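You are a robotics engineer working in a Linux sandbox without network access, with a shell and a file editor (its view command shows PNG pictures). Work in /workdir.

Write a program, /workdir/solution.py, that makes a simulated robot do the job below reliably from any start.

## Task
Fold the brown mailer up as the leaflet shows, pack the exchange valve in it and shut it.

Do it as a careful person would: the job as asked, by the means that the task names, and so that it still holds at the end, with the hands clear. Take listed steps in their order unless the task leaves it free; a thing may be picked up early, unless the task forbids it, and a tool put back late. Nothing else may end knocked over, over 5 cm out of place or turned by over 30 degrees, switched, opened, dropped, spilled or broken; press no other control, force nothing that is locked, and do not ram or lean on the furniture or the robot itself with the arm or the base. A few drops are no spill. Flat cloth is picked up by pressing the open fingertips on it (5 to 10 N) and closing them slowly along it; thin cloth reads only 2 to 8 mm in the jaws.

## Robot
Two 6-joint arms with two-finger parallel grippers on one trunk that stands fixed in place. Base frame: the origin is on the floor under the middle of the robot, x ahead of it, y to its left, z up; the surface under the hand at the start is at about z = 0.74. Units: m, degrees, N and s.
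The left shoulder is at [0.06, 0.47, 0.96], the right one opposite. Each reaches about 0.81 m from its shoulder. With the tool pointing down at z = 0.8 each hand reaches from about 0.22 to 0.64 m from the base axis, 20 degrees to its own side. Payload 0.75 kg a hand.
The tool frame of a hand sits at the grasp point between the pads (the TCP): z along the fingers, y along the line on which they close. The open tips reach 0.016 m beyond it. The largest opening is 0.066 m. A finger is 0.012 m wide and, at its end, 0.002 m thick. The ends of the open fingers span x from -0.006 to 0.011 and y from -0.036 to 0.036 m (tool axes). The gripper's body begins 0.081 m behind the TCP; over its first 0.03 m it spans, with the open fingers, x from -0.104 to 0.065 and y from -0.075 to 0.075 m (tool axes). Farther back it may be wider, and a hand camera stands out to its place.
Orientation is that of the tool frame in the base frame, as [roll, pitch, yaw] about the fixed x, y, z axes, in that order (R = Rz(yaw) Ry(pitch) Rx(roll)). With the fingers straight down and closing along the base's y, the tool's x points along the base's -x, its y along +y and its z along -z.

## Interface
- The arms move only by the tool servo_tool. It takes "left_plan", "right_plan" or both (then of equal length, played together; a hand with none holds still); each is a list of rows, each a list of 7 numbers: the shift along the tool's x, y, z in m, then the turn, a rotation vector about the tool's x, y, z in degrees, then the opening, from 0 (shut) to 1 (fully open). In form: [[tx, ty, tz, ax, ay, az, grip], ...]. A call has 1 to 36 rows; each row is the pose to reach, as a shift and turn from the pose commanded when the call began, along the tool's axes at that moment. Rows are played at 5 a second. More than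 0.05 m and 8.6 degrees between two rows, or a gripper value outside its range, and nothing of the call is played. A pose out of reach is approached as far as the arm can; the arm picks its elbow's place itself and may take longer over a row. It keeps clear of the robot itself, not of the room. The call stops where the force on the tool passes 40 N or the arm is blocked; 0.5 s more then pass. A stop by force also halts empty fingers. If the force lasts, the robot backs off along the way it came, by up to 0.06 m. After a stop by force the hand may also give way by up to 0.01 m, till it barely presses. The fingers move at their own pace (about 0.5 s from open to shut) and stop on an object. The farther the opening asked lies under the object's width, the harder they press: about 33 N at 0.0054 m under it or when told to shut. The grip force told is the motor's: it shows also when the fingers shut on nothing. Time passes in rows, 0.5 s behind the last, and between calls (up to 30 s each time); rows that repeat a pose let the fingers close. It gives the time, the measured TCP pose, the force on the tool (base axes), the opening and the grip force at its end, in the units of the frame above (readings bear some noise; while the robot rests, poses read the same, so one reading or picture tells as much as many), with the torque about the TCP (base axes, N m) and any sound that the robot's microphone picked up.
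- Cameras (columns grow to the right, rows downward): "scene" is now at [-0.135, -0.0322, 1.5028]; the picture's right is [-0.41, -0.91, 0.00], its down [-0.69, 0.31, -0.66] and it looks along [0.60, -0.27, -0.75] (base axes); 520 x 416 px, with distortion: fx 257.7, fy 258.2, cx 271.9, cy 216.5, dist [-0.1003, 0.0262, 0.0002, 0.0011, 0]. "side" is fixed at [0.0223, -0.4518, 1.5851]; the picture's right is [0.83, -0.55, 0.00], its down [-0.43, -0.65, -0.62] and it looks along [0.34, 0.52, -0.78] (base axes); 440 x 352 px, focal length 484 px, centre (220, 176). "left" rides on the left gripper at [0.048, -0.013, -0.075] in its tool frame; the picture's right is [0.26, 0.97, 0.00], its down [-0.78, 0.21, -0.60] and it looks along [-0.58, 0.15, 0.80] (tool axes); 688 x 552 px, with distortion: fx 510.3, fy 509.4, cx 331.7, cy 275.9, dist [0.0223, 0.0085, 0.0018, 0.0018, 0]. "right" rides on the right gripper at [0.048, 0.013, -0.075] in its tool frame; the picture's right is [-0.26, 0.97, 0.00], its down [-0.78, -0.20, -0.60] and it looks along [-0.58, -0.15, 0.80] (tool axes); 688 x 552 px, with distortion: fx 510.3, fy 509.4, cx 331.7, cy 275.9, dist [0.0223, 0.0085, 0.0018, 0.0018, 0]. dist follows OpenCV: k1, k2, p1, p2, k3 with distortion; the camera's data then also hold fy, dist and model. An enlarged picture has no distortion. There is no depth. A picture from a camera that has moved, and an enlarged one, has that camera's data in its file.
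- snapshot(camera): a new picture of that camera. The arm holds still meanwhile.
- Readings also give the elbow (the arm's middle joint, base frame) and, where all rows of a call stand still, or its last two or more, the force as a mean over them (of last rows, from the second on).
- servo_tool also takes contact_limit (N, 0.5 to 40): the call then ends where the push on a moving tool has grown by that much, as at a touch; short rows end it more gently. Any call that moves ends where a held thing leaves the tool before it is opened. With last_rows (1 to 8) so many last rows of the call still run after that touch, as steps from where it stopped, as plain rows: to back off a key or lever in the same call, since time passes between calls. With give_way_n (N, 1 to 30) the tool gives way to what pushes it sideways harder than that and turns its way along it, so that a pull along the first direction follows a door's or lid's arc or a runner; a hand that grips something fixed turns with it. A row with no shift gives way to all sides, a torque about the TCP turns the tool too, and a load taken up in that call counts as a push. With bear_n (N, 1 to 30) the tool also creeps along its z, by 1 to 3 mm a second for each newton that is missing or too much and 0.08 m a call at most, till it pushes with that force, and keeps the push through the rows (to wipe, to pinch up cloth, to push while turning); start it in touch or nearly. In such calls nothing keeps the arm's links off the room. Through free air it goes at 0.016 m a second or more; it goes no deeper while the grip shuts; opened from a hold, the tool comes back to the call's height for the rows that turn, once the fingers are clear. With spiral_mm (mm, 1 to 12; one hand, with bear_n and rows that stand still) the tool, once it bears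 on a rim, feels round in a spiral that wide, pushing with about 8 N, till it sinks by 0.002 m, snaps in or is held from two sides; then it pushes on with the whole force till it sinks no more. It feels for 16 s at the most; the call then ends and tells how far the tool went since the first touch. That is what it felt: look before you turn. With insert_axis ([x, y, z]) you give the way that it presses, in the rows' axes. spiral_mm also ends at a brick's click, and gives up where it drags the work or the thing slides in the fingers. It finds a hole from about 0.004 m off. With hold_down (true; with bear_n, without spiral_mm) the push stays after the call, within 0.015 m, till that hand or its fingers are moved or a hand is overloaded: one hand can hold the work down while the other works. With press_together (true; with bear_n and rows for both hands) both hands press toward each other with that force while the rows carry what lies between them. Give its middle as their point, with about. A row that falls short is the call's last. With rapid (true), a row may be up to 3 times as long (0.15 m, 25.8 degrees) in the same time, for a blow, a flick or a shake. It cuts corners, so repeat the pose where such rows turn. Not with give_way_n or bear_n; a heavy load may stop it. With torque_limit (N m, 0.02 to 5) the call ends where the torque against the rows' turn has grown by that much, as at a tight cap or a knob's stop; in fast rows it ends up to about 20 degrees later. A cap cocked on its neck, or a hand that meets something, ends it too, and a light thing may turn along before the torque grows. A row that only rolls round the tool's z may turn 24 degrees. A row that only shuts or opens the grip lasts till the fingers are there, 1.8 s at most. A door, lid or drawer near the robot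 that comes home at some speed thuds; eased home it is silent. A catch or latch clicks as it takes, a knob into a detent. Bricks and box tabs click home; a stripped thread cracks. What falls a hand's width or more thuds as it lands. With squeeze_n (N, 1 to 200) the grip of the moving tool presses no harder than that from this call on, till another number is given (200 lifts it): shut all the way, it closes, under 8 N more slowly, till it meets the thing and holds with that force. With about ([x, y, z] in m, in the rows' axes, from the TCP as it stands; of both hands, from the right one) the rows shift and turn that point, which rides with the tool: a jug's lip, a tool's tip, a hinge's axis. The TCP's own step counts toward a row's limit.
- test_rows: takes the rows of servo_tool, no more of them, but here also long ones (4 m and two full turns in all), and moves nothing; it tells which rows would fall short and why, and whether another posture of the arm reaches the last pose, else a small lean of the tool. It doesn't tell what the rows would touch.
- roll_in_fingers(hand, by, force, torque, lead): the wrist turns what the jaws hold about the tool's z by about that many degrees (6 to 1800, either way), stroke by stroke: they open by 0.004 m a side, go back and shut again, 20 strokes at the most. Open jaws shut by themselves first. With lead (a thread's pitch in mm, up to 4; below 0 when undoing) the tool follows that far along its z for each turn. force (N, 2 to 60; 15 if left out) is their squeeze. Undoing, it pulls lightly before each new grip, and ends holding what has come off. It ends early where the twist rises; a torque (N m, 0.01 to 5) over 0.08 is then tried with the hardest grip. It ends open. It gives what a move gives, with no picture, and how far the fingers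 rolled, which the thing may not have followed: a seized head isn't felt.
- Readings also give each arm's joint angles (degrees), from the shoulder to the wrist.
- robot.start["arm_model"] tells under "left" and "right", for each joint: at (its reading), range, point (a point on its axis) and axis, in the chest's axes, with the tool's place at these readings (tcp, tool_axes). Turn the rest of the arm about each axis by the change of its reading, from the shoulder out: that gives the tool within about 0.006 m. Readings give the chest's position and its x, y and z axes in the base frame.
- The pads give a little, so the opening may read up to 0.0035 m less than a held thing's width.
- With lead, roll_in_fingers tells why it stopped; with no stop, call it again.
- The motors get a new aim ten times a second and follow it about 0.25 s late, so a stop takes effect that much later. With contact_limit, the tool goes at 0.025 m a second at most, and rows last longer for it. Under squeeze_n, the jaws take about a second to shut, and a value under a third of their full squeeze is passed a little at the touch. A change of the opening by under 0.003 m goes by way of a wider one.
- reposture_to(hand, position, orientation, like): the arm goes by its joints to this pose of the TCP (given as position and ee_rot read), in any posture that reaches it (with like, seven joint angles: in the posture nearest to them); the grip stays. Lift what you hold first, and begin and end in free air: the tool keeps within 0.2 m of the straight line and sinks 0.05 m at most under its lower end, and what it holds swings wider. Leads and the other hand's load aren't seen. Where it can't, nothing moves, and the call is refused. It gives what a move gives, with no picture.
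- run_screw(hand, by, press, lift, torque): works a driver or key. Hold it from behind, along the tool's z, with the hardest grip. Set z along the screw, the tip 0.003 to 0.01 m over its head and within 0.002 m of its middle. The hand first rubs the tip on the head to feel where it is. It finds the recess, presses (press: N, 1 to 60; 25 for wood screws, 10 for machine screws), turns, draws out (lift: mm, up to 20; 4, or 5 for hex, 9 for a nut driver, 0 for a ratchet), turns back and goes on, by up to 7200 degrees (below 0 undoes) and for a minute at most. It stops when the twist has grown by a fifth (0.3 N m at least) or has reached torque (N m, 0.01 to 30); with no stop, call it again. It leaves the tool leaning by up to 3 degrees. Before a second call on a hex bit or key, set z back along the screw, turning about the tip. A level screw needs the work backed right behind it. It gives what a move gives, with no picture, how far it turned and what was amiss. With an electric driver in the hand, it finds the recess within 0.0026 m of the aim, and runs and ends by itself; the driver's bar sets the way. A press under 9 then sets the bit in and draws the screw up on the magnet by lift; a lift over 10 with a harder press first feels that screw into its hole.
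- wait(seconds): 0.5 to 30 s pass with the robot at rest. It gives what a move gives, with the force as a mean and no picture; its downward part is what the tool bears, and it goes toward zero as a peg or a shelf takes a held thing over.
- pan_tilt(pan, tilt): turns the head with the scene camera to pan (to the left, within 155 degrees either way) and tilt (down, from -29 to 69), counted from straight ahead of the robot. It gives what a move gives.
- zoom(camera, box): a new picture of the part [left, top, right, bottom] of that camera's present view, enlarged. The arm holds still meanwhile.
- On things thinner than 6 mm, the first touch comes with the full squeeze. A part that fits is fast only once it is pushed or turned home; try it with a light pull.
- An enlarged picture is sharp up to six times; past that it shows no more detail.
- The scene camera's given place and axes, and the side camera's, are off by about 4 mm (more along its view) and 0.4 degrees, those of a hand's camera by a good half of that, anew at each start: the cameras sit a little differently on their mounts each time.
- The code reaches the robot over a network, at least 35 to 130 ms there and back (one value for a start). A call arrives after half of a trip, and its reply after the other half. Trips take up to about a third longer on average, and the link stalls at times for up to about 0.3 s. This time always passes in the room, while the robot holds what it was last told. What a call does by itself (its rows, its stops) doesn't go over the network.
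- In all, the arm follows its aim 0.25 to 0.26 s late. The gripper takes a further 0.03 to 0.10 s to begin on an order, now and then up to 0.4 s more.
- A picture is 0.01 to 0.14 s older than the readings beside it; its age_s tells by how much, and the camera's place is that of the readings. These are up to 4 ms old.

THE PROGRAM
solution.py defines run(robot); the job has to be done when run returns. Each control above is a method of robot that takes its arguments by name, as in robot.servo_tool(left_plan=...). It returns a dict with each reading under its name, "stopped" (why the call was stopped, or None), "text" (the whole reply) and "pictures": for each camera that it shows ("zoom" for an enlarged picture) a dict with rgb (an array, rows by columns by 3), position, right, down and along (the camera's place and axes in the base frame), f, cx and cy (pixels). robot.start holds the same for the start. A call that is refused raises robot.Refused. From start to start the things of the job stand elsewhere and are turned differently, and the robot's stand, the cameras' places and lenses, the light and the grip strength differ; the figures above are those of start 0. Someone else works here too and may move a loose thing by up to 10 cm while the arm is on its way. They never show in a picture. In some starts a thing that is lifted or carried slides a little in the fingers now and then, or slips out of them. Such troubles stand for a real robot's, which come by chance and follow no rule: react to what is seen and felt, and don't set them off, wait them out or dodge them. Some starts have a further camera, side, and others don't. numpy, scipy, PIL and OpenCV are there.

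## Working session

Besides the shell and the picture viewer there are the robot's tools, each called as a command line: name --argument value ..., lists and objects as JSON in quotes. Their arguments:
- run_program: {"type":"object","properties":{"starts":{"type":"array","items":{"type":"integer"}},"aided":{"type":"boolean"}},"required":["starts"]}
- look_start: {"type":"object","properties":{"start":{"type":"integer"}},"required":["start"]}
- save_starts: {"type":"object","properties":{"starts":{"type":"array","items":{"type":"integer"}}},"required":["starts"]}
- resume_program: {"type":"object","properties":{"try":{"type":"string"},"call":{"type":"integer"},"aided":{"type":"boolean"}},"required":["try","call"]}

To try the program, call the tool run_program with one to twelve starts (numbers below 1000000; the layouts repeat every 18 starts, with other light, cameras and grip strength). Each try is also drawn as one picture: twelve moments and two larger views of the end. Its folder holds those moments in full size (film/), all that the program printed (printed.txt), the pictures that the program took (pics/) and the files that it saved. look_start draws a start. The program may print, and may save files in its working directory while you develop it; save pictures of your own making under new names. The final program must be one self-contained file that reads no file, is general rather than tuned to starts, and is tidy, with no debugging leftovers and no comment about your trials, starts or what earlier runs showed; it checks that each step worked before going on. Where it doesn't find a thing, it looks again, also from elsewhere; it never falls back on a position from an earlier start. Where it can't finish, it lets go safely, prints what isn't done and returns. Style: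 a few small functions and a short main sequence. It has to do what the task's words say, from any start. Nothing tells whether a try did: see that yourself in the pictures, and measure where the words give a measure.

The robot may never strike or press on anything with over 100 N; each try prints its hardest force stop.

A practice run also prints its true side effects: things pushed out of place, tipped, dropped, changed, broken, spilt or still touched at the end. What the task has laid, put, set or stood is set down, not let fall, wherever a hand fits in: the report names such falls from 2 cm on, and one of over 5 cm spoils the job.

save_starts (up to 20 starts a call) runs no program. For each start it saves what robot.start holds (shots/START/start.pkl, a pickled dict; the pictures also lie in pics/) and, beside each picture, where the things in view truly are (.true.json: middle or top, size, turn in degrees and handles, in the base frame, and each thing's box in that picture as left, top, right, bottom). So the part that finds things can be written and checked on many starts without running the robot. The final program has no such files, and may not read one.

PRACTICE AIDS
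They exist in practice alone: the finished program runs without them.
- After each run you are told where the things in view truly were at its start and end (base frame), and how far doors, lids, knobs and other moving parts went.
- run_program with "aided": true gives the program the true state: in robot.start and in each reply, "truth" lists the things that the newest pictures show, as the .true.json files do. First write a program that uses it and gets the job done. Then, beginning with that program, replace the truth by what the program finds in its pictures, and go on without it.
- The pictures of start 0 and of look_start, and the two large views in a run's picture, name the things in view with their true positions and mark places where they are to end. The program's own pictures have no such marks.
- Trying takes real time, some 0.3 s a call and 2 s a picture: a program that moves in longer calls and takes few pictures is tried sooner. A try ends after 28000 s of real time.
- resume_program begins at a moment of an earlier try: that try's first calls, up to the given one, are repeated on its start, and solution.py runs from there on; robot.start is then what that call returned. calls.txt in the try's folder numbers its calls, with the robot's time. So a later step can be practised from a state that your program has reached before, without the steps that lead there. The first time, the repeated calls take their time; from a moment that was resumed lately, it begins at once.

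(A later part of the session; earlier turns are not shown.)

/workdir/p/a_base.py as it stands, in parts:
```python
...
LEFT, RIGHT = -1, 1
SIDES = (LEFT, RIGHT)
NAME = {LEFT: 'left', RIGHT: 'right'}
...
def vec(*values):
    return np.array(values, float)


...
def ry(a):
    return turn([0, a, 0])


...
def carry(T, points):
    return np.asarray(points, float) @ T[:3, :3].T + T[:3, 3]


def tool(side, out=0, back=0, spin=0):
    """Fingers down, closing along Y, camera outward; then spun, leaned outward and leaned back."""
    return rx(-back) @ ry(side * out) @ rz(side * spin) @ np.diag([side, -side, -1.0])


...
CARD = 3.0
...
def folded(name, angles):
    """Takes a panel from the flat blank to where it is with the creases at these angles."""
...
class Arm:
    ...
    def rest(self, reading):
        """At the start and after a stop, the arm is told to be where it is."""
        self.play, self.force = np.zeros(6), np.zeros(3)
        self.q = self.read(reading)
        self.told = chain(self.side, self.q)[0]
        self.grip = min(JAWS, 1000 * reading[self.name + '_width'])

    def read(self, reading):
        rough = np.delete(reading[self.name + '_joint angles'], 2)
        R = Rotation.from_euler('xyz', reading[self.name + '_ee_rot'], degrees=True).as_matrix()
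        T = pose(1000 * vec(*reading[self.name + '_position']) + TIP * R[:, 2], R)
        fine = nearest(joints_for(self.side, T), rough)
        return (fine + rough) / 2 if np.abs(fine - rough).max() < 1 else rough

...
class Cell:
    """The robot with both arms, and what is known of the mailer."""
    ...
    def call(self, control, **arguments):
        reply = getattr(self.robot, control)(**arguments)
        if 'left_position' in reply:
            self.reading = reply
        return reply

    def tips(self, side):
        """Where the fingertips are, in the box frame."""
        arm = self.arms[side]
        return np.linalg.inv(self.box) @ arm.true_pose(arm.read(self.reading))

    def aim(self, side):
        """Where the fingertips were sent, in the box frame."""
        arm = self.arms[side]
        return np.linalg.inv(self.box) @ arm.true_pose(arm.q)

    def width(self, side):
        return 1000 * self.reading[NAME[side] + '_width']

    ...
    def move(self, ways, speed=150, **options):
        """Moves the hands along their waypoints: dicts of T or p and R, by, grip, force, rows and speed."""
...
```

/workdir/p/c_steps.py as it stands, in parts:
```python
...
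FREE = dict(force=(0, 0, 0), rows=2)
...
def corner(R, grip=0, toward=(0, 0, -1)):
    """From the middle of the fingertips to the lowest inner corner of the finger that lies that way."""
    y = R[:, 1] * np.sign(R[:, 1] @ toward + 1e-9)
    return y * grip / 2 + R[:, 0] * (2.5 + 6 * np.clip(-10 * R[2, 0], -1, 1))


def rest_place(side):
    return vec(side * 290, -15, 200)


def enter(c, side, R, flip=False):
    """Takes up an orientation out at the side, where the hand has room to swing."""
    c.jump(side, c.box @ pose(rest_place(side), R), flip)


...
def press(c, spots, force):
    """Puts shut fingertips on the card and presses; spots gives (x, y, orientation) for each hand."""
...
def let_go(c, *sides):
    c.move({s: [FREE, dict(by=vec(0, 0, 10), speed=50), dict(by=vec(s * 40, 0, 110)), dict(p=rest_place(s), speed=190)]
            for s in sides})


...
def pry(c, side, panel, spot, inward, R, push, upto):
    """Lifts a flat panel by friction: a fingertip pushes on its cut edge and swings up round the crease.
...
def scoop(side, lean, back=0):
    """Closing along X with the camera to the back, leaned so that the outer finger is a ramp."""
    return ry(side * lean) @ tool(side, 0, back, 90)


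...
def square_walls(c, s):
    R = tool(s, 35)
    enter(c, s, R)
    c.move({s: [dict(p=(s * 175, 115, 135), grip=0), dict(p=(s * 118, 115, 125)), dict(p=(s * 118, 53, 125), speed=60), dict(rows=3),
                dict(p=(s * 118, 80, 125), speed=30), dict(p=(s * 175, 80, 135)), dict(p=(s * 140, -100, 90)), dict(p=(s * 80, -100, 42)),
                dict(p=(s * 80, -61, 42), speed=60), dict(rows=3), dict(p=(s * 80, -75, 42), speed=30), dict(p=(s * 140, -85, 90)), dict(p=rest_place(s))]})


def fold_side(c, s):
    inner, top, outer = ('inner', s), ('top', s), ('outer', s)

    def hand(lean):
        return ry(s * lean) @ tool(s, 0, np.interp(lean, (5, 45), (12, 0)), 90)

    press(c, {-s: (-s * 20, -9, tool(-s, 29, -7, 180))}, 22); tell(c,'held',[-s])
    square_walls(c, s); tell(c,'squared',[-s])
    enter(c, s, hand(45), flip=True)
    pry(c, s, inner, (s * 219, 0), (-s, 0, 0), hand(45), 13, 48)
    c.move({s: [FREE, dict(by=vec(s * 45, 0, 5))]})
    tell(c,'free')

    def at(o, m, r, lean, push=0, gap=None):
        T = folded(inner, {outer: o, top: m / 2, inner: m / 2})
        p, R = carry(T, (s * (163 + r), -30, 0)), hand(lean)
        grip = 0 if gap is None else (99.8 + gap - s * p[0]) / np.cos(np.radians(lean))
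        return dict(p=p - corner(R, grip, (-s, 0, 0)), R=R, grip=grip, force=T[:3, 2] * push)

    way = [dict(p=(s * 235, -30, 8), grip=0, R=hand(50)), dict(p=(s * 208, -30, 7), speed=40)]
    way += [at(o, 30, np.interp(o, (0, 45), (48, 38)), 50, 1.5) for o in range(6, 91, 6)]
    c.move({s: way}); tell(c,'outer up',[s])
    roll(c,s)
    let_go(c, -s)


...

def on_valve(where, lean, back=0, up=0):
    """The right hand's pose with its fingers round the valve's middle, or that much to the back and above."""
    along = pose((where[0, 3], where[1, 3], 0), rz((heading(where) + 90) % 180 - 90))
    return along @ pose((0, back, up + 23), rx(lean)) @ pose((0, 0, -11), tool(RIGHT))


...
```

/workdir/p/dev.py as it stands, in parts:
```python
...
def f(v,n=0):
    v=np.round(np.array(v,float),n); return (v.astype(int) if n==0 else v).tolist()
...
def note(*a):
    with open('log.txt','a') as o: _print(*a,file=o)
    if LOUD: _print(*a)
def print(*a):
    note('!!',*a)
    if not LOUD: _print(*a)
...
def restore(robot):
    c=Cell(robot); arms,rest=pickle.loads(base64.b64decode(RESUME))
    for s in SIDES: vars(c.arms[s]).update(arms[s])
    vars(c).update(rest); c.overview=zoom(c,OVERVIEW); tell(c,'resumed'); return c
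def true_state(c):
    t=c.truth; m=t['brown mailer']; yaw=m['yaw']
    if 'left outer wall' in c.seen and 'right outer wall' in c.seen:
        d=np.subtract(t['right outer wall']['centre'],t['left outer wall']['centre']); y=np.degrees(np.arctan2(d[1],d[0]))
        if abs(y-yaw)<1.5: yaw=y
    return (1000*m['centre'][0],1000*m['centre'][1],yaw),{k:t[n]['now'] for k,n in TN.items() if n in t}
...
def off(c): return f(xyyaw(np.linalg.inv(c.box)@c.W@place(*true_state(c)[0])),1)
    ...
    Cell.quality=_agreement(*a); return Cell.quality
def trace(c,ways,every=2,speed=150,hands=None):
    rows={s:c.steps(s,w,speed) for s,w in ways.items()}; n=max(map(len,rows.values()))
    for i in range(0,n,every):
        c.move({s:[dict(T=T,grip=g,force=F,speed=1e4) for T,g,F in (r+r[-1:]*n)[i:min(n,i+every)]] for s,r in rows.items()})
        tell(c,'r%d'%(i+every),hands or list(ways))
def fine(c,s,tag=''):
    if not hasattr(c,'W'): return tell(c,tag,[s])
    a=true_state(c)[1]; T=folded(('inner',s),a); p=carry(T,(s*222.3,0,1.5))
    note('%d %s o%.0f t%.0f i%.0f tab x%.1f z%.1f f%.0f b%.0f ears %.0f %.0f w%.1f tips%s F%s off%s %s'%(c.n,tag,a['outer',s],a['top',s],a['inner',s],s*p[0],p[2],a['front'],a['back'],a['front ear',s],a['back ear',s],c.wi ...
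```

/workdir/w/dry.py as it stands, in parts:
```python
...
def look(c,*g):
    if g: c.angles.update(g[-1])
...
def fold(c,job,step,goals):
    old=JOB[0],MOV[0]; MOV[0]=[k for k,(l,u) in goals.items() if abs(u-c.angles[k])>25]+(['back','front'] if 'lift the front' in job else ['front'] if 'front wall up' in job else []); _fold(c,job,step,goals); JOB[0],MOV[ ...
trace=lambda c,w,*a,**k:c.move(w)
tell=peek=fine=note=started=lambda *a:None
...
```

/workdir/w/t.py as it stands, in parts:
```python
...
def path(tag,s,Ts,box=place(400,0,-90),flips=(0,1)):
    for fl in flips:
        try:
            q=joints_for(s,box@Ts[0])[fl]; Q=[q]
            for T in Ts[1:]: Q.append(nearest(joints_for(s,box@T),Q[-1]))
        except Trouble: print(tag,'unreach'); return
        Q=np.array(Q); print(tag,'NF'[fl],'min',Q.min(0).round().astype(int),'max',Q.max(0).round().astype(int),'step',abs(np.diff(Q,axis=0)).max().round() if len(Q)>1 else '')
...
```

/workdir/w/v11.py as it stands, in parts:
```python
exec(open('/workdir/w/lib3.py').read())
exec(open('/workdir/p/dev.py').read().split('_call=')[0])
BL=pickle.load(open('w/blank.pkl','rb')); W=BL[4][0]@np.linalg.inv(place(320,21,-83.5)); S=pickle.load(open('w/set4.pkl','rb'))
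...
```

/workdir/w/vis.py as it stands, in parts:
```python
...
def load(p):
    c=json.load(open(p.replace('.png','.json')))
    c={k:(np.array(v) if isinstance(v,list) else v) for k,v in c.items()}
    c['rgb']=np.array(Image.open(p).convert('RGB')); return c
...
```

```bash
cd /workdir; for k in 0 2 6 9 12 14; do echo == $k; sed -n '1,/done: fold the back wall/p' runs/063_start$k/log.txt | grep -E "push|pried|!!|Lw" | grep -v -E " (80|slid|over|off|pinch) " | sed -E 's/ \|r err.*//' | cut -c1-130 | head -12; done; cat w/dry.py; cat w/clear.py | head -60
```

```text
== 0
82 push 2.2 off[-0.8,-0.0,0.2]  |l err[1,0,0] F[-12,-2,7] w41.1
83 pried off[-0.8,-0.0,0.2]  |l err[21,-18,-2] F[-1,-2,-3] w40.1
93 push 2.1 off[-0.9,-0.6,0.2]  |l err[1,0,0] F[-11,-3,8] w40.9
94 pried off[-0.9,-0.6,0.2]  |l err[21,-19,-2] F[1,0,-2] w40.5
104 push 2.0 off[-0.8,-0.1,0.1]  |l err[1,-1,0] F[-14,-4,9] w41.1
105 pried off[-0.8,-0.1,0.1] Lw=34 |l err[1,1,-1] F[-5,3,-1] w40.9
110 LOOK [310,-2,-89] q1.00 {} off[0.1,-0.2,0.0] Lw=12
== 2
88 push 1.7 off[-0.4,0.1,0.1]  |l err[0,2,0] F[-12,-3,6] w41.0
89 pried off[-0.4,1.1,0.1] Lw=37 |l err[1,3,0] F[-7,2,0] w40.2
94 LOOK [313,9,-89] q1.00 {} off[0.3,0.2,-0.1] Lw=13
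== 6
78 push 2.1 off[-0.7,0.8,-0.2]  |l err[2,1,0] F[-12,-2,7] w41.4
79 pried off[-2.7,0.8,0.0]  |l err[21,-18,-4] F[1,0,-2] w40.1
89 push 1.6 off[-1.0,0.7,-0.0]  |l err[1,0,1] F[-12,-2,7] w41.3
90 pried off[-1.0,0.7,-0.0] Lw=39 |l err[1,0,0] F[-7,1,1] w40.9
95 LOOK [312,10,-91] q1.00 {} off[-0.6,0.5,-0.2] Lw=15
== 9
78 push 1.6 off[-1.8,0.9,-0.0]  |l err[0,0,1] F[-12,-3,6] w41.9
79 pried off[-1.8,0.9,-0.0]  |l err[23,-19,-3] F[-1,-1,-1] w40.0
89 push 1.5 off[-1.8,0.7,0.1]  |l err[0,0,1] F[-13,-5,9] w41.6
90 pried off[-1.8,0.7,0.1]  |l err[22,-20,-5] F[-1,-1,-2] w40.2
100 push 1.4 off[-2.2,0.2,0.1]  |l err[0,0,1] F[-13,-4,8] w41.4
101 pried off[-2.2,0.2,0.1] Lw=35 |l err[-1,2,-1] F[-6,3,0] w40.9
106 LOOK [312,5,-91] q1.00 {} off[-0.3,-0.8,0.0] Lw=12
== 12
78 push 1.7 off[-0.4,-0.4,-0.2]  |l err[1,0,0] F[-11,-4,6] w41.4
79 pried off[-1.4,-0.4,-0.2]  |l err[22,-19,-3] F[-1,0,-2] w40.6
89 push 1.6 off[-1.2,-0.3,0.0]  |l err[1,0,0] F[-11,-2,7] w41.1
90 pried off[-1.2,-0.3,0.0]  |l err[22,-19,-3] F[0,0,-2] w40.2
100 push 1.6 off[-0.7,0.7,-0.1]  |l err[1,0,1] F[-13,-5,9] w41.3
101 pried off[-0.7,0.7,-0.1]  |l err[22,-19,-3] F[0,0,-2] w40.4
!! fold the back wall up: could not lift a wing
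114 push 1.5 off[-1.6,0.2,-0.0]  |l err[0,0,1] F[-13,-4,8] w41.4
115 pried off[-1.6,0.2,-0.0] Lw=34 |l err[0,2,-1] F[-7,1,1] w41.3
120 LOOK [314,6,-90] q1.00 {} off[0.1,-0.7,-0.1] Lw=12
== 14
76 push 2.3 off[0.0,1.0,0.0]  |l err[1,2,1] F[-10,-2,8] w40.9
77 pried off[-1.0,1.0,-0.2]  |l err[22,-20,-3] F[-2,0,-2] w40.0
87 push 2.5 off[-0.7,1.9,0.0]  |l err[0,0,1] F[-16,-7,11] w41.1
88 pried off[-0.7,1.9,-0.2] Lw=34 |l err[-1,2,-1] F[-6,2,0] w40.9
93 LOOK [310,-5,-90] q1.00 {} off[0.3,0.1,-0.2] Lw=12
# dry run: python w/dry.py [start] [filter]
import sys,pickle,inspect,json,glob; sys.path.insert(0,'/workdir/w')
import clear
from scipy.spatial import cKDTree
exec(''.join(open(f).read() for f in ['/workdir/p/a_base.py','/workdir/p/c_steps.py','/workdir/p/d_main.py']))
exec('def apart'+open('/workdir/p/b_survey.py').read().split('def apart')[1].split('\n\n\n')[0])
K=int(sys.argv[1]); ONLY=sys.argv[2:] 
st=pickle.load(open('/workdir/shots/%d/start.pkl'%K,'rb')); LOG={}; TR={}
for fn in glob.glob(f'/workdir/shots/{K}/pics/*.true.json'):
    j=json.load(open(fn)); j=j if isinstance(j,list) else j.get('things',j); TR.update({t['name']:t for t in j})
P_=lambda n:place(1000*TR[n]['centre'][0],1000*TR[n]['centre'][1],TR[n]['yaw'])
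class Rob:
    start=st; Refused=KeyError
    def __getattr__(s,n): return lambda **k:{'stopped':None,'text':'click'}
Cell.tips=Cell.aim; Cell.width=lambda c,s:35 if JOB[0].endswith(('valve','aside')) else 2
JOB=['']; MOV=[()]; _o=Arm.order
def order(a):
    c=C
    if ONLY and not any(w in JOB[0] for w in ONLY): return _o(a)
    fn=[f.function for f in inspect.stack(0) if f.filename=='<string>']
    L=LOG.setdefault((JOB[0][:26],a.side,'F' if a.q[4]<0 else 'N'),dict(q=[],step=0,near={})); L['q'].append(a.q)
    if 'jump' not in fn: L['step']=max(L['step'],abs(a.q-getattr(a,'prev',a.q)).max())
    a.prev=a.q; at=np.round(c.aim(a.side)[:3,3]).astype(int).tolist()
    def near(k,d):
        if d<L['near'].get(k,(99,))[0]: L['near'][k]=(d,at)
    G=lambda b:{k:carry(b.true_pose(b.q),v[::5]) for k,v in clear.gripper(b.side,b.grip).items()}
    g=G(a); W=np.vstack(list(g.values())); near('slab',np.hypot(np.maximum(W[:,0]-176,0),np.maximum(W[:,2]-835,0)).min()-8)
    near('leaflet',((610-W[:,0])*.94+(W[:,2]-740)*.34)[abs(W[:,1])<290].min(initial=99))
    if 'valve' not in JOB[0] and c.valve is not None: near('valve',np.linalg.norm((abs(carry(np.linalg.inv(c.valve),W)-(0,0,23))-(66,25,23)).clip(0),axis=1).min())
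    B=np.vstack([v for k,v in g.items() if k not in('tip','fing')]); near('table',B[:,2].min()-740)
    Pb=carry(np.linalg.inv(c.box),np.vstack([B,g['fing']]))
    for n in PANELS:
        anc=[n]
        while PANELS[anc[-1]][0]: anc.append(PANELS[anc[-1]][0])
        if any(c.angles[k]>20 for k in anc) and not any(k in MOV[0] for k in anc): near(n if isinstance(n,str) else NAME[n[1]][0].upper()+n[0],clear.pdist(Pb,n,c.angles)+5)
    o=G(c.arms[-a.side]); near('hand',cKDTree(W).query(np.vstack(list(o.values())))[0].min()-8)
    return _o(a)
Arm.order=order
def survey(c):
    c.box,c.valve=P_('brown mailer'),P_('exchange valve')
    for s in SIDES: c.jump(s,place(345,-290*s,-90)@pose((0,0,200),tool(s,25)))
calibrate=lambda c,s:True
def look(c,*g):
    if g: c.angles.update(g[-1])
find_valve=lambda c:np.linalg.inv(c.box)@c.valve; zoom=lambda *a:0; OVERVIEW=0; search_valve=lambda p:(C.valve,1)
def ensure(c,job,step,done):
    JOB[0]=job; step()
    if 'aside' in job: c.valve=VALVE_ASIDE
    if 'pack' in job: c.valve=c.box.copy()
    done()
_fold=fold
def fold(c,job,step,goals):
    old=JOB[0],MOV[0]; MOV[0]=[k for k,(l,u) in goals.items() if abs(u-c.angles[k])>25]+(['back','front'] if 'lift the front' in job else ['front'] if 'front wall up' in job else []); _fold(c,job,step,goals); JOB[0],MOV[0]=old
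trace=lambda c,w,*a,**k:c.move(w)
tell=peek=fine=note=started=lambda *a:None
C=Cell(Rob())
try:
    prepare(C)
    if not ONLY or 'slide' not in ONLY: fold_walls(C); fold_sides(C); pack_and_shut(C)
except Trouble as e: print('TROUBLE',JOB,e,[np.round(a.q) for a in C.arms.values()])
for k,L in LOG.items():
    q=np.array(L['q'])
    if k[0]: print(*k,'q1<%d'%q[:,1].max(),'q3 %d..%d q4 %d..%d q5 %d..%d'%tuple(np.c_[q.min(0),q.max(0)][3:].ravel()),'step',int(L['step']),' '.join('%s %d@%s'%(n,d+{'slab':8,'hand':8}.get(n,0 if n in('leaflet','valve','table') else -5),str(p).replace(' ','')) for n,(d,p) in L['near'].items() if d<(25 if n=="slab" else 14)))
import sys; sys.path.insert(0,'/workdir/p')
from a_base import *
from scipy.spatial import cKDTree
def blk(x0,x1,y0,y1,d0,d1,s=5):
    g=np.stack(np.meshgrid(*[np.linspace(a,b,max(2,int(abs(b-a)/s)+1)) for a,b in((x0,x1),(y0,y1),(-d0,-d1))]),-1).reshape(-1,3); return g
def gripper(side,g):
    fing=np.vstack([blk(max(-28,-3.5-.36*d),min(28,8.5+.29*d),s*(g/2+min(7,.105*d)),s*(g/2+min(28,2+.4*d)),d,d,4) for d in range(30,91,4) for s in(1,-1)])
    tip=np.vstack([blk(-3.5-.36*d,8.5+.29*d,s*(g/2+.105*d),s*(g/2+2+.4*d),d,d,3) for d in range(0,30,3) for s in(1,-1)])
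    return dict(tip=tip,fing=fing,rail=blk(-18,29,-75,75,90,116),cam=blk(29,62,13*side-11,13*side+11,87,107),mount=blk(-115,-38,-21,21,110,155),wrist=blk(-38,25,-26,26,116,235,8))
def cloud(side,T,g,box):
    P={k:carry(T,v) for k,v in gripper(side,g).items()}
    q=joints_for(side,box@T)[0]; pts=carry(np.linalg.inv(box),chain(side,q)[1])
    ax=np.linspace(pts[2],pts[3],30); P['arm']=np.vstack([ax+d*25*e for e in np.eye(3) for d in(1,-1)])
    return P,q
def pdist(P,name,ang):
    L=carry(np.linalg.inv(folded(name,ang)),P); o=PANELS[name][3]; a=o; b=np.roll(o,-1,0); p=L[:,None,:2]
    t=np.clip(((p-a)*(b-a)).sum(-1)/((b-a)**2).sum(-1),0,1); d=np.linalg.norm(p-a-t[...,None]*(b-a),axis=-1).min(1)
    ins=(((a[:,1]>p[...,1])!=(b[:,1]>p[...,1]))&(p[...,0]<(b[:,0]-a[:,0])*(p[...,1]-a[:,1])/(b[:,1]-a[:,1]+1e-9)+a[:,0])).sum(1)%2
    return np.hypot(np.where(ins,0,d),np.maximum(abs(L[:,2]-1.5)-1.5,0)).min()
def report(tag,ang,hands,box=place(375,20,-90),lim=14,leaf=None,quiet=False):
    out=[]; C={}; qs=''
    for s,(T,g) in hands.items():
        try: C[s],q=cloud(s,T,g,box)
        except Trouble: out.append('%s UNREACHABLE'%NAME[s]); continue
        qs+=' q%s%s'%(NAME[s][0],np.round(q).astype(int).tolist())
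        for k,P in C[s].items():
            W=carry(box,P); D={}
            if k not in('tip',): D['table']=P[:,2].min()
            D['slab']=np.hypot(np.maximum(W[:,0]-176,0),np.maximum(W[:,2]-835,0)).min()
            if leaf: D['leaf']=((leaf-W[:,0])*.94+(W[:,2]-740)*.34).min()
            if k!='tip':
                for n in PANELS:
                    if abs(folded(n,ang)-np.eye(4)).max()>.01: D[n if isinstance(n,str) else NAME[n[1]][0].upper()+n[0]]=pdist(P,n,ang)
            out+=['%s.%s-%s %d'%(NAME[s][0],k,n,d) for n,d in D.items() if d<(lim if k!='fing' else min(lim,6))]
    if len(C)==2:
        t={k:cKDTree(v) for k,v in C[RIGHT].items()}
        d=min((t[b].query(P)[0].min(),a,b) for a,P in C[LEFT].items() for b in t)
        if d[0]<45: out.append('HANDS %d %s-%s'%d)
    print(tag,'' if quiet else qs,'|',', '.join(out))
```

```bash
cd /workdir; cp -r p p_old2
cat > mk <<'E'
#!/bin/bash
# mk file.py [rundir call]...
cd /workdir; cat p/a_base.py p/b_*.py p/dev.py p/c_steps.py p/d_main.py "$1" > solution.py; shift
if [ -n "$1" ]; then python - "$@" >> solution.py <<'P'
import pickle,base64,glob,sys
out=[]
for d,n in zip(sys.argv[1::2],sys.argv[2::2]):
    o=open(glob.glob('runs/'+d)[0]+'/states.pkl','rb'); S={}; R={}
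    try:
        while 1:
            k,s,r=pickle.load(o); S[k]=s
            if r and 'left_position' in r: R[k]=r
    except EOFError: pass
    n=int(n); r=R[max(k for k in R if k<=n)]
    out.append((d+':'+str(n),list(r['left_position'])+list(r['right_position'])+[r['time_s']/1000],base64.b64encode(S[n])))
print('RESUME=',out)
P
fi
python -m py_compile solution.py
E
python - <<'E'
s=open('p/dev.py').read()
s=s.replace("""    c=Cell(robot); arms,rest=pickle.loads(base64.b64decode(RESUME))""","""    r=robot.start; key=vec(*r['left_position'],*r['right_position'],r['time_s']/1000)
    name,_,blob=min(RESUME,key=lambda e:np.abs(key-e[1]).sum()); note('resume',name)
    c=Cell(robot); arms,rest=pickle.loads(base64.b64decode(blob)); rest['name']=name""")
open('p/dev.py','w').write(s)
E
sed -n '66,80p' runs/063_start12/calls.txt | cut -c1-100; grep -n "LOOK" runs/063_start12/log.txt | head -8 | cut -c1-80; grep -B1 "done: fold the right ears" runs/063_start{14,0,9}/log.txt | cut -c1-170; sed -n '150,156p' runs/063_start14/calls.txt | cut -c1-80
```

```text
66 99.4 s servo_tool
67 99.5 s zoom
68 100.6 s reposture_to
69 101.6 s reposture_to
70 105.5 s servo_tool
71 111.1 s servo_tool
72 114.2 s servo_tool
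73 114.3 s zoom
74 115.7 s reposture_to
75 120.6 s servo_tool
76 124.8 s reposture_to
77 129.2 s servo_tool
78 131.7 s servo_tool
79 135.3 s servo_tool
80 136.4 s servo_tool
2:28 LOOK [252,181,-104] q1.00 {} off[-0.1,-0.1,-0.0] 
4:51 LOOK [252,181,-104] q1.00 {} off[-0.0,-0.1,-0.0] 
11:61 LOOK [252,181,-104] q1.00 {} off[-0.1,-0.2,-0.0] 
13:67 LOOK [301,15,-92] q1.00 {} off[-0.4,-0.2,-0.2] 
15:73 LOOK [309,1,-90] q1.00 {} off[-0.4,-0.4,0.1] 
19:84 LOOK [310,2,-90] q1.00 {} off[-0.2,-0.3,0.0] 
22:95 LOOK [311,4,-90] q1.00 {} off[-0.6,-0.3,-0.1] 
25:106 LOOK [312,5,-90] q1.00 {} off[-0.6,-0.8,-0.0] 
runs/063_start14/log.txt-150 LOOK [426,-3,-94] q0.97 {Lbe-4 Lw+4 Rfe-5} off[0.3,0.5,-0.2] Rfe=88
runs/063_start14/log.txt:done: fold the right ears in
--
runs/063_start0/log.txt-167 LOOK [421,-4,-95] q0.94 {Rfe-4} off[-0.8,-0.3,0.1] Rfe=86
runs/063_start0/log.txt:done: fold the right ears in
--
runs/063_start9/log.txt-163 LOOK [424,-8,-92] q0.95 {Lfe-5 Rfe-5} off[-0.6,0.0,-0.1] Rfe=86
runs/063_start9/log.txt:done: fold the right ears in
150 396.5 s zoom
151 400.4 s reposture_to
152 404.6 s servo_tool
153 405.6 s reposture_to
154 413.4 s servo_tool
155 417.8 s servo_tool
156 421.9 s reposture_to
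```

```bash
cd /workdir; python - <<'E'
s=open('p/c_steps.py').read()
a=s.index('def fold_side(c, s):'); b=s.index('def on_valve(')
new='''def hold_bottom(c, s):
    press(c, {s: (s * 20, -9, tool(s, 29, -7, 180))}, 22)


def lift_side(c, s):
    hold_bottom(c, -s)
    square_walls(c, s); tell(c,'squared',[-s])
    enter(c, s, scoop(s, 45), flip=True)
    pry(c, s, ('inner', s), (s * 219, 0), (-s, 0, 0), scoop(s, 45), 13, 48)
    c.move({s: [dict(by=vec(-s * 12, 0, 28), speed=40), dict(rows=5)]}); fine(c,s,'lifted')
    c.move({s: [dict(by=vec(s * 70, 0, 0)), dict(p=rest_place(s))]})
    let_go(c, -s)


def on_side(s, outer, bend, r, y):
    """A point on the outside of an inner wall, r from its crease, and the way into the card there."""
    T = folded(('inner', s), {('outer', s): outer, ('top', s): bend / 2, ('inner', s): bend / 2})
    return carry(T, (s * (163 + r), y, 0)), T[:3, 2]


def fold_over(c, s):
    """Pushes a side wall up and its inner wall over; ends with one finger on that, the other behind the wall."""
    R, first, bent = scoop(s, 48), c.angles['outer', s] - 8, c.angles['top', s] + c.angles['inner', s]

    def at(outer, bend, r, push=0, gap=3):
        p, into = on_side(s, outer, bend, r, -30)
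        behind = (s * 98.3, 0, 0) - p
        grip = (gap + CARD / 2 + behind @ ry(-s * outer)[:, 2] * -1) / np.sin(np.radians(outer + 48))
        grip = max(0, grip * np.interp(outer, (25, 42), (0, 1)))
        return dict(p=np.maximum(p, (-np.inf, -np.inf, 6)) - corner(R, grip, (-s, 0, 0)), R=R, grip=grip, force=push * into)

    def reach(outer):
        return np.interp(outer + bent, (10, 60, 115), (46, 38, 18))

    enter(c, s, R, flip=True)
    start = at(first, bent, reach(first))
    way = [{**start, 'by': vec(s * 45, 0, 40)}, {**start, 'by': vec(s * 30, 0, 0)}, {**start, 'speed': 40}]
    way += [at(a, bent + 10, reach(a), 1.5) for a in np.linspace(first + 6, 90, 14)]
    c.move({s: way}); fine(c,s,'outer up')
    c.move({s: [at(90, a, 14, 8, 1) for a in np.linspace(bent + 15, max(100, bent + 15), 10)]}); fine(c,s,'arc')


def roll_in(c, s):
    """The other hand rolls the inner wall down, and keeps it there with one finger braced on the bottom."""
    R = scoop(-s, 45)

    def at(bend, push=0):
        p, into = on_side(s, 90, bend, 46, -17)
        return dict(p=p - 1.4 * into, force=push * into)

    c.move({-s: [FREE], s: [dict(force=(0, 0, -8), rows=2)]})
    let_go(c, -s); fine(c,s,'alone')
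    enter(c, -s, R, flip=True)
    c.move({-s: [{**at(75), 'by': vec(-s * 90, 0, 60)}, {**at(75), 'by': vec(0, 0, 10)}, at(85)]})
    trace(c,{-s: [at(a, np.interp(a, (90, 150, 180), (2, 4, 8))) for a in range(90, 181, 6)] + [dict(rows=2)],
            s: [dict(force=(0, 0, -8), rows=4), dict(force=(-s * 3, 0, -2), rows=6), dict(force=(-s * 8, 0, -2), rows=6)]},6,side=s)
    c.move({-s: [dict(grip=12, by=vec(-s * 4.2, 0, -4.2), rows=3), dict(force=(s * 8, 0, -16), rows=4),
                 dict(force=(0, 0, -16), rows=3)], s: [dict(rows=7), dict(force=(0, 0, 0), rows=3)]}); fine(c,-s,'peg',s)


def press_home(c, s):
    """Presses on the wall's top, so that the tabs go into their slots; tells whether they clicked."""
    p = vec(s * 85, -10, 61)
    c.move({s: [dict(by=vec(s * 12, 0, 30), speed=60), dict(p=p + (0, 0, 18), grip=0, rows=3), dict(p=p, speed=40),
                dict(force=(0, 0, -10), rows=2)]}); fine(c,s,'on top')
    c.move({-s: [dict(force=(s * 6, 0, -5), rows=3), dict(grip=0, by=vec(s * 4.2, 0, 4.2), rows=3)],
            s: [dict(force=(-s * 3, 0, -12), rows=3)]}); fine(c,-s,'push',s)
    for F in (18,24,30,35):
        c.move({s: [dict(force=(-s * 3, 0, -F), rows=2), dict(rows=4)]}); fine(c,s,'F%d'%F)
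    c.move({-s: [FREE, dict(by=vec(-s * 15, 0, 5), speed=50), dict(by=vec(-s * 60, 0, 120)), dict(p=rest_place(-s))],
            s: [dict(force=(0, 0, -10), rows=3)]})
    let_go(c, s); fine(c,s,'off')


def fold_side(c, s):
    hold_bottom(c, -s)
    fold_over(c, s)
    roll_in(c, s)
    press_home(c, s)


'''
open('p/c_steps.py','w').write(s[:a]+new+s[b:])
s=open('p/dev.py').read()
s=s.replace("def trace(c,ways,every=2,speed=150,hands=None):","def trace(c,ways,every=2,speed=150,hands=None,side=None):").replace("        tell(c,'r%d'%(i+every),hands or list(ways))","        fine(c,-side,'r%d'%(i+every),side) if side else tell(c,'r%d'%(i+every),hands or list(ways))")
s=s.replace("def fine(c,s,tag=''):\n    if not hasattr(c,'W'): return tell(c,tag,[s])","def fine(c,h,tag='',s=None):\n    s=s or h\n    if not hasattr(c,'W'): return tell(c,tag,[h])")
s=s.replace("c.width(s),f(c.tips(s)[:3,3]),f(c.box[:3,:3].T@c.reading[NAME[s]+'_force']),off(c),'' if","c.width(h),f(c.tips(h)[:3,3]),f(c.box[:3,:3].T@c.reading[NAME[h]+'_force']),off(c),'' if")
s=s.replace("else 'UNSEEN'))","else 'UNSEEN')).replace(', ',','))").replace("    note('%d %s o%.0f","    note(('%d %s o%.0f")
open('p/dev.py','w').write(s)
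s=open('p/d_main.py').read()
s=s.replace("""    for s in SIDES:
        fold(c, f'roll""","""    for s in SIDES:
        fold(c, f'lift the {NAME[s]} side', lambda: lift_side(c, s), {('outer', s): (-9, 8), ('top', s): (-9, 8), ('inner', s): (-9, 8)})
        fold(c, f'roll""")
open('p/d_main.py','w').write(s)
E
python - <<'E'
import sys; sys.path.insert(0,'/workdir/p')
from a_base import *
for s in SIDES:
  for o in (42,90): print(s,o,np.round(ry(-s*o)[:,2],2), np.round(folded(('outer',s),{('outer',s):o})[:3,2],2))
E
python w/dry.py 4 side roll
```

```text
-1 42 [0.67 0.   0.74] [0.67 0.   0.74]
-1 90 [1. 0. 0.] [1. 0. 0.]
1 42 [-0.67  0.    0.74] [-0.67  0.    0.74]
1 90 [-1.  0.  0.] [-1.  0.  0.]
set the valve aside 1 N q1<52 q3 0..27 q4 59..82 q5 -151..-70 step 5 leaflet -3@[340,216,12]
lift the left side 1 N q1<44 q3 26..34 q4 26..54 q5 84..113 step 5 
lift the left side -1 N q1<41 q3 36..67 q4 25..62 q5 -104..-80 step 7 Lwing 2@[-118,80,125] Lfront ear 3@[-80,-61,42] front 8@[-80,-80,42]
lift the left side -1 F q1<36 q3 -128..-103 q4 -64..-44 q5 -47..-21 step 5 
roll the left wall into it 1 N q1<44 q3 26..34 q4 26..54 q5 84..113 step 5 
roll the left wall into it -1 F q1<34 q3 -125..-95 q4 -66..-38 q5 -58..-11 step 5 hand 8@[-90,-32,51]
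roll the left wall into it 1 F q1<56 q3 -128..-117 q4 -64..-32 q5 -21..7 step 5 hand 8@[-85,-17,9]
lift the right side -1 N q1<44 q3 26..34 q4 26..54 q5 84..113 step 5 lid 7@[-17,-9,5]
lift the right side 1 N q1<41 q3 36..67 q4 25..62 q5 -104..-80 step 7 Rwing 0@[118,63,125] front 7@[80,-66,42] Rfront ear 7@[80,-61,42]
lift the right side 1 F q1<36 q3 -128..-103 q4 -64..-44 q5 -47..-21 step 5 
roll the right wall into i -1 N q1<44 q3 26..34 q4 26..54 q5 84..113 step 5 lid 7@[-17,-9,5]
roll the right wall into i 1 F q1<34 q3 -125..-95 q4 -66..-38 q5 -58..-11 step 5 hand 8@[90,-32,51]
roll the right wall into i -1 F q1<56 q3 -128..-117 q4 -64..-32 q5 -21..7 step 5 hand 8@[85,-17,9]
```

```bash
cd /workdir; cat > p/e8.py <<'E'


def probe(c, lean, push, upto, dwell):
    side=LEFT; R=scoop(LEFT,lean,np.interp(lean,(5,35),(12,0))); panel=('wing',LEFT)
    inward, spot = vec(1,0,0), vec(-136,188,0)
    off = corner(R, 40, -inward); start = spot - 5 * inward - off
    c.move({side: [dict(p=start + (0, 0, 30), R=R, grip=40), dict(p=start + (0, 0, 8)), dict(p=start, speed=20), dict(force=(0, 0, -5), rows=2)]})
    table = vec(0, 0, c.tips(side)[2, 3] + off[2]); hold=vec(0,0,-15)
    c.move({side: [dict(p=start + table, force=4 * inward - (0, 0, 5), rows=2), dict(p=spot + table - off, rows=3), dict(force=push * inward - (0, 0, 5), rows=4)],
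            -side: [dict(rows=5), dict(force=hold - .6 * push * inward, rows=4)]})
    def say(tag):
        a=true_state(c)[1][panel]; e=c.tips(side)[:3,3]+off-table-spot
        return '%s:w%.1f(z%.1f) tip%s'%(tag,a,49*np.sin(np.radians(a)),f(e,1))
    out=[say('push')]
    c.move({side:[dict(force=push*inward,rows=2)]}); out.append(say('free'))
    for a in range(2,upto+1,2):
        T = folded(panel, {panel: a}); lift = 4.3 * np.interp(a, (0, 15, 25, 45), (.3, 1, 1, .55))
        c.move({side:[dict(p=carry(T, spot) + table - off, force=T[:3, :3] @ (push * inward + (0, 0, lift)))]}); out.append(say(a))
        if c.tips(side)[0,3]-c.aim(side)[0,3]>7: break
    else:
        c.call('wait',seconds=dwell); out.append(say('dwell'))
    note('lean',lean,'push',push,' '.join(out).replace(', ',','))
    c.move({side:[dict(force=(0,0,0),rows=3),dict(by=vec(-15,0,10))],-side:[dict(force=hold,rows=3)]})


def run(robot):
    c = restore(robot)
    if c.name.endswith(':73'):
        press(c, {RIGHT: (-5, 185, tool(RIGHT, 35, -15, 0))}, 15)
        enter(c, LEFT, scoop(LEFT, 35), flip=True)
        c.move({LEFT:[dict(p=(-170,188,120),grip=40)]})
        for lean,push in ((35,13),(35,20),(35,8),(15,13),(5,13),(15,20)):
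            probe(c,lean,push,6,3)
        return
    try:
        for s in SIDES:
            fold(c, 'lift', lambda: lift_side(c, s), {('outer', s): (-9, 8), ('top', s): (-9, 8), ('inner', s): (-9, 8)})
            fold_side(c,s); look(c,{('outer', s): 90, ('top', s): 90, ('inner', s): 90, ('back ear', s): 90,('front ear', s): 90, 'back': 85, 'front': 85})
    except Trouble as e: print(e)
E
./mk p/e8.py 063_start12 73 063_start14 150
```

```text
(no output)
```

resume_program --try "063_start12" --call 73 --aided true

```text
start 12: the program ran to its end; ended at 203 s after 51 calls; force stops 0; side effects: mailer lid is still touched; picture: runs/064_start12/film.png
truly, at the start (base frame, m): brown mailer middle [0.252, 0.181, 0.741], turned -104.0 degrees; exchange valve middle [0.503, -0.156, 0.763], turned -174.0 degrees; brown mailer inside top [0.256, 0.18, 0.743], turned -104.0 degrees; brown mailer left back ear middle [0.365, 0.278, 0.741], turned to 0.0 degrees (shut 90.0, open 0.0); brown mailer left lid wing middle [0.448, 0.245, 0.741], turned to 0.0 degrees (shut 90.0, open 0.0); brown mailer left inner wall middle [0.297, 0.367, 0.741], turned to 0.0 degrees (shut 90.0, open 0.0); brown mailer left wall top middle [0.29, 0.337, 0.741], turned to 0.0 degrees (shut 90.0, open 0.0); brown mailer left outer wall middle [0.282, 0.305, 0.741], turned to -0.0 degrees (shut 90.0, open 0.0); armature needle middle [0.515, -0.783, 0.769], turned -90.0 degrees; valve parts block middle [0.515, -0.805, 0.755], turned -90.0 degrees; valve body middle [0.405, -0.857, 0.758], turned -90.0 degrees; brown mailer back wall middle [0.338, 0.16, 0.741], turned to -0.0 degrees (shut 90.0, open 0.0); brown mailer lid middle [0.422, 0.14, 0.741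], turned to -0.0 degrees (shut 90.0, open 0.0); brown mailer left front ear middle [0.196, 0.319, 0.741], turned to -0.0 degrees (shut 90.0, open 0.0); brown mailer tuck flap middle [0.502, 0.121, 0.741], turned to -0.0 degrees (shut 90.0, open 0.0); leaflet middle [0.711, 0.164, 0.873], turned -91.0 degrees
truly, at the end (base frame, m): brown mailer middle [0.311, 0.002, 0.742], turned -92.0 degrees; exchange valve middle [0.578, -0.295, 0.763], turned -90.0 degrees; brown mailer inside top [0.315, 0.002, 0.743], turned -92.0 degrees; brown mailer lid middle [0.485, -0.003, 0.741], turned to 0.0 degrees (shut 90.0, open 0.0); brown mailer left lid wing middle [0.489, 0.105, 0.742], turned to 0.4 degrees (shut 90.0, open 0.0); brown mailer tuck flap middle [0.568, -0.005, 0.742], turned to 0.2 degrees (shut 90.0, open 0.0); brown mailer back wall middle [0.399, -0.001, 0.741], turned to -0.0 degrees (shut 90.0, open 0.0); brown mailer left back ear middle [0.401, 0.12, 0.742], turned to 0.1 degrees (shut 90.0, open 0.0); brown mailer right lid wing middle [0.483, -0.111, 0.742], turned to 0.1 degrees (shut 90.0, open 0.0); brown mailer right back ear middle [0.394, -0.122, 0.742], turned to 0.1 degrees (shut 90.0, open 0.0); brown mailer left outer wall middle [0.314, 0.129, 0.742], turned to 0.0 degrees (shut 90.0, open 0.0); brown mailer left wall top middle [0.315, 0.161, 0.742], turned to -0.1 degrees (shut 90.0, open 0.0); brown mailer left inner wall middle [0.316, 0.193, 0.742], turned to 0.1 degrees (shut 90.0, open 0.0); leaflet middle [0.711, 0.164, 0.873], turned -91.0 degrees; brown mailer right outer wall middle [0.307, -0.126, 0.742], turned to 0.0 degrees (shut 90.0, open 0.0); brown mailer right wall top middle [0.306, -0.158, 0.742], turned to -0.1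 degrees (shut 90.0, open 0.0)
truly, parts that move: brown mailer left back ear turns from 90 (shut) to 0 (open) degrees: 0 at the start, 0 to 0.1 on the way, 0.1 at the end; brown mailer left lid wing turns from 90 (shut) to 0 (open) degrees: 0 at the start, 0 to 8.3 on the way, 0.4 at the end; brown mailer left inner wall turns from 90 (shut) to 0 (open) degrees: 0 at the start, 0 to 0.2 on the way, 0.1 at the end; brown mailer left wall top turns from 90 (shut) to 0 (open) degrees: 0 at the start, -0.2 to 0 on the way, -0.1 at the end; brown mailer left outer wall turns from 90 (shut) to 0 (open) degrees: -0 at the start, -0 to -0 on the way, 0 at the end; brown mailer back wall turns from 90 (shut) to 0 (open) degrees: -0 at the start, -0 to -0 on the way, -0 at the end; brown mailer lid turns from 90 (shut) to 0 (open) degrees: -0 at the start, -0 to -0 on the way, 0 at the end; brown mailer left front ear turns from 90 (shut) to 0 (open) degrees: -0 at the start, -0 to -0 on the way, 0 at the end
```

resume_program --try "063_start14" --call 150 --aided true

```text
start 14: the program ran to its end; ended at 600 s after 73 calls; force stops 0; side effects: none; picture: runs/065_start14/film.png
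truly, at the start (base frame, m): brown mailer middle [0.3, -0.049, 0.741], turned -99.0 degrees; exchange valve middle [0.498, -0.265, 0.763], turned -148.0 degrees; brown mailer inside top [0.304, -0.05, 0.743], turned -99.0 degrees; brown mailer left outer wall middle [0.321, 0.077, 0.741], turned to -0.0 degrees (shut 90.0, open 0.0); brown mailer left back ear middle [0.406, 0.056, 0.741], turned to 0.0 degrees (shut 90.0, open 0.0); brown mailer left wall top middle [0.326, 0.108, 0.741], turned to 0.0 degrees (shut 90.0, open 0.0); brown mailer back wall middle [0.387, -0.064, 0.741], turned to -0.0 degrees (shut 90.0, open 0.0); brown mailer left inner wall middle [0.332, 0.14, 0.741], turned to 0.0 degrees (shut 90.0, open 0.0); brown mailer left front ear middle [0.235, 0.084, 0.741], turned to -0.0 degrees (shut 90.0, open 0.0); brown mailer left lid wing middle [0.491, 0.029, 0.741], turned to 0.0 degrees (shut 90.0, open 0.0); brown mailer front wall middle [0.214, -0.035, 0.741], turned to 0.0 degrees (shut 90.0, open 0.0); brown mailer lid middle [0.472, -0.078, 0.741], turned to -0.0 degrees (shut 90.0, open 0.0); brown mailer right back ear middle [0.366, -0.183, 0.741], turned to 0.0 degrees (shut 90.0, open 0.0); brown mailer right outer wall middle [0.28, -0.175, 0.741], turned to -0.0 degrees (shut 90.0, open 0.0); brown mailer tuck flap middle [0.554, -0.091, 0.741], turned to -0.0 degrees (shut 90.0, open 0.0); brown mailer right lid wing middle [0.456, -0.185, 0.741], turned to 0.0 degrees (shut 90.0, open 0.0)
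truly, at the end (base frame, m): brown mailer middle [0.433, -0.001, 0.741], turned -89.0 degrees; exchange valve middle [0.577, -0.291, 0.763], turned -90.0 degrees; brown mailer inside top [0.437, -0.001, 0.743], turned -89.0 degrees; brown mailer left lid wing middle [0.505, 0.108, 0.857], turned to 2.2 degrees (shut 90.0, open 0.0); brown mailer left wall top middle [0.432, 0.136, 0.788], turned to 44.7 degrees (shut 90.0, open 0.0); brown mailer right lid wing middle [0.508, -0.109, 0.857], turned to 1.4 degrees (shut 90.0, open 0.0); brown mailer right inner wall middle [0.435, -0.193, 0.746], turned to 7.6 degrees (shut 90.0, open 0.0); brown mailer left inner wall middle [0.432, 0.11, 0.802], turned to 64.5 degrees (shut 90.0, open 0.0); brown mailer right wall top middle [0.435, -0.161, 0.742], turned to -0.2 degrees (shut 90.0, open 0.0); brown mailer left outer wall middle [0.432, 0.117, 0.763], turned to 47.4 degrees (shut 90.0, open 0.0); brown mailer right front ear middle [0.396, -0.105, 0.772], turned to 71.2 degrees (shut 90.0, open 0.0); brown mailer left back ear middle [0.47, 0.099, 0.772], turned to 79.5 degrees (shut 90.0, open 0.0); brown mailer left front ear middle [0.396, 0.094, 0.772], turned to 88.3 degrees (shut 90.0, open 0.0); brown mailer right outer wall middle [0.435, -0.129, 0.742], turned to 0.2 degrees (shut 90.0, open 0.0); brown mailer right back ear middle [0.472, -0.1, 0.772], turned to 80.2 degrees (shut 90.0, open 0.0); brown mailer tuck flap middle [0.517, 0.0, 0.938], turned to 0.1 degrees (shut 90.0, open 0.0)
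truly, parts that move: brown mailer left outer wall turns from 90 (shut) to 0 (open) degrees: -0 at the start, -0.6 to 92 on the way, 47.4 at the end; brown mailer left back ear turns from 90 (shut) to 0 (open) degrees: 0 at the start, -15.2 to 137.2 on the way, 79.5 at the end; brown mailer left wall top turns from 90 (shut) to 0 (open) degrees: 0 at the start, -0.1 to 77.6 on the way, 44.7 at the end; brown mailer back wall turns from 90 (shut) to 0 (open) degrees: -0 at the start, -0 to 143.2 on the way, 82.1 at the end; brown mailer left inner wall turns from 90 (shut) to 0 (open) degrees: 0 at the start, 0 to 109.8 on the way, 64.5 at the end; brown mailer left front ear turns from 90 (shut) to 0 (open) degrees: -0 at the start, -5.6 to 150.9 on the way, 88.3 at the end; brown mailer left lid wing turns from 90 (shut) to 0 (open) degrees: 0 at the start, -13.1 to 34.5 on the way, 2.2 at the end; brown mailer front wall turns from 90 (shut) to 0 (open) degrees: 0 at the start, 0 to 138.5 on the way, 90.1 at the end
```

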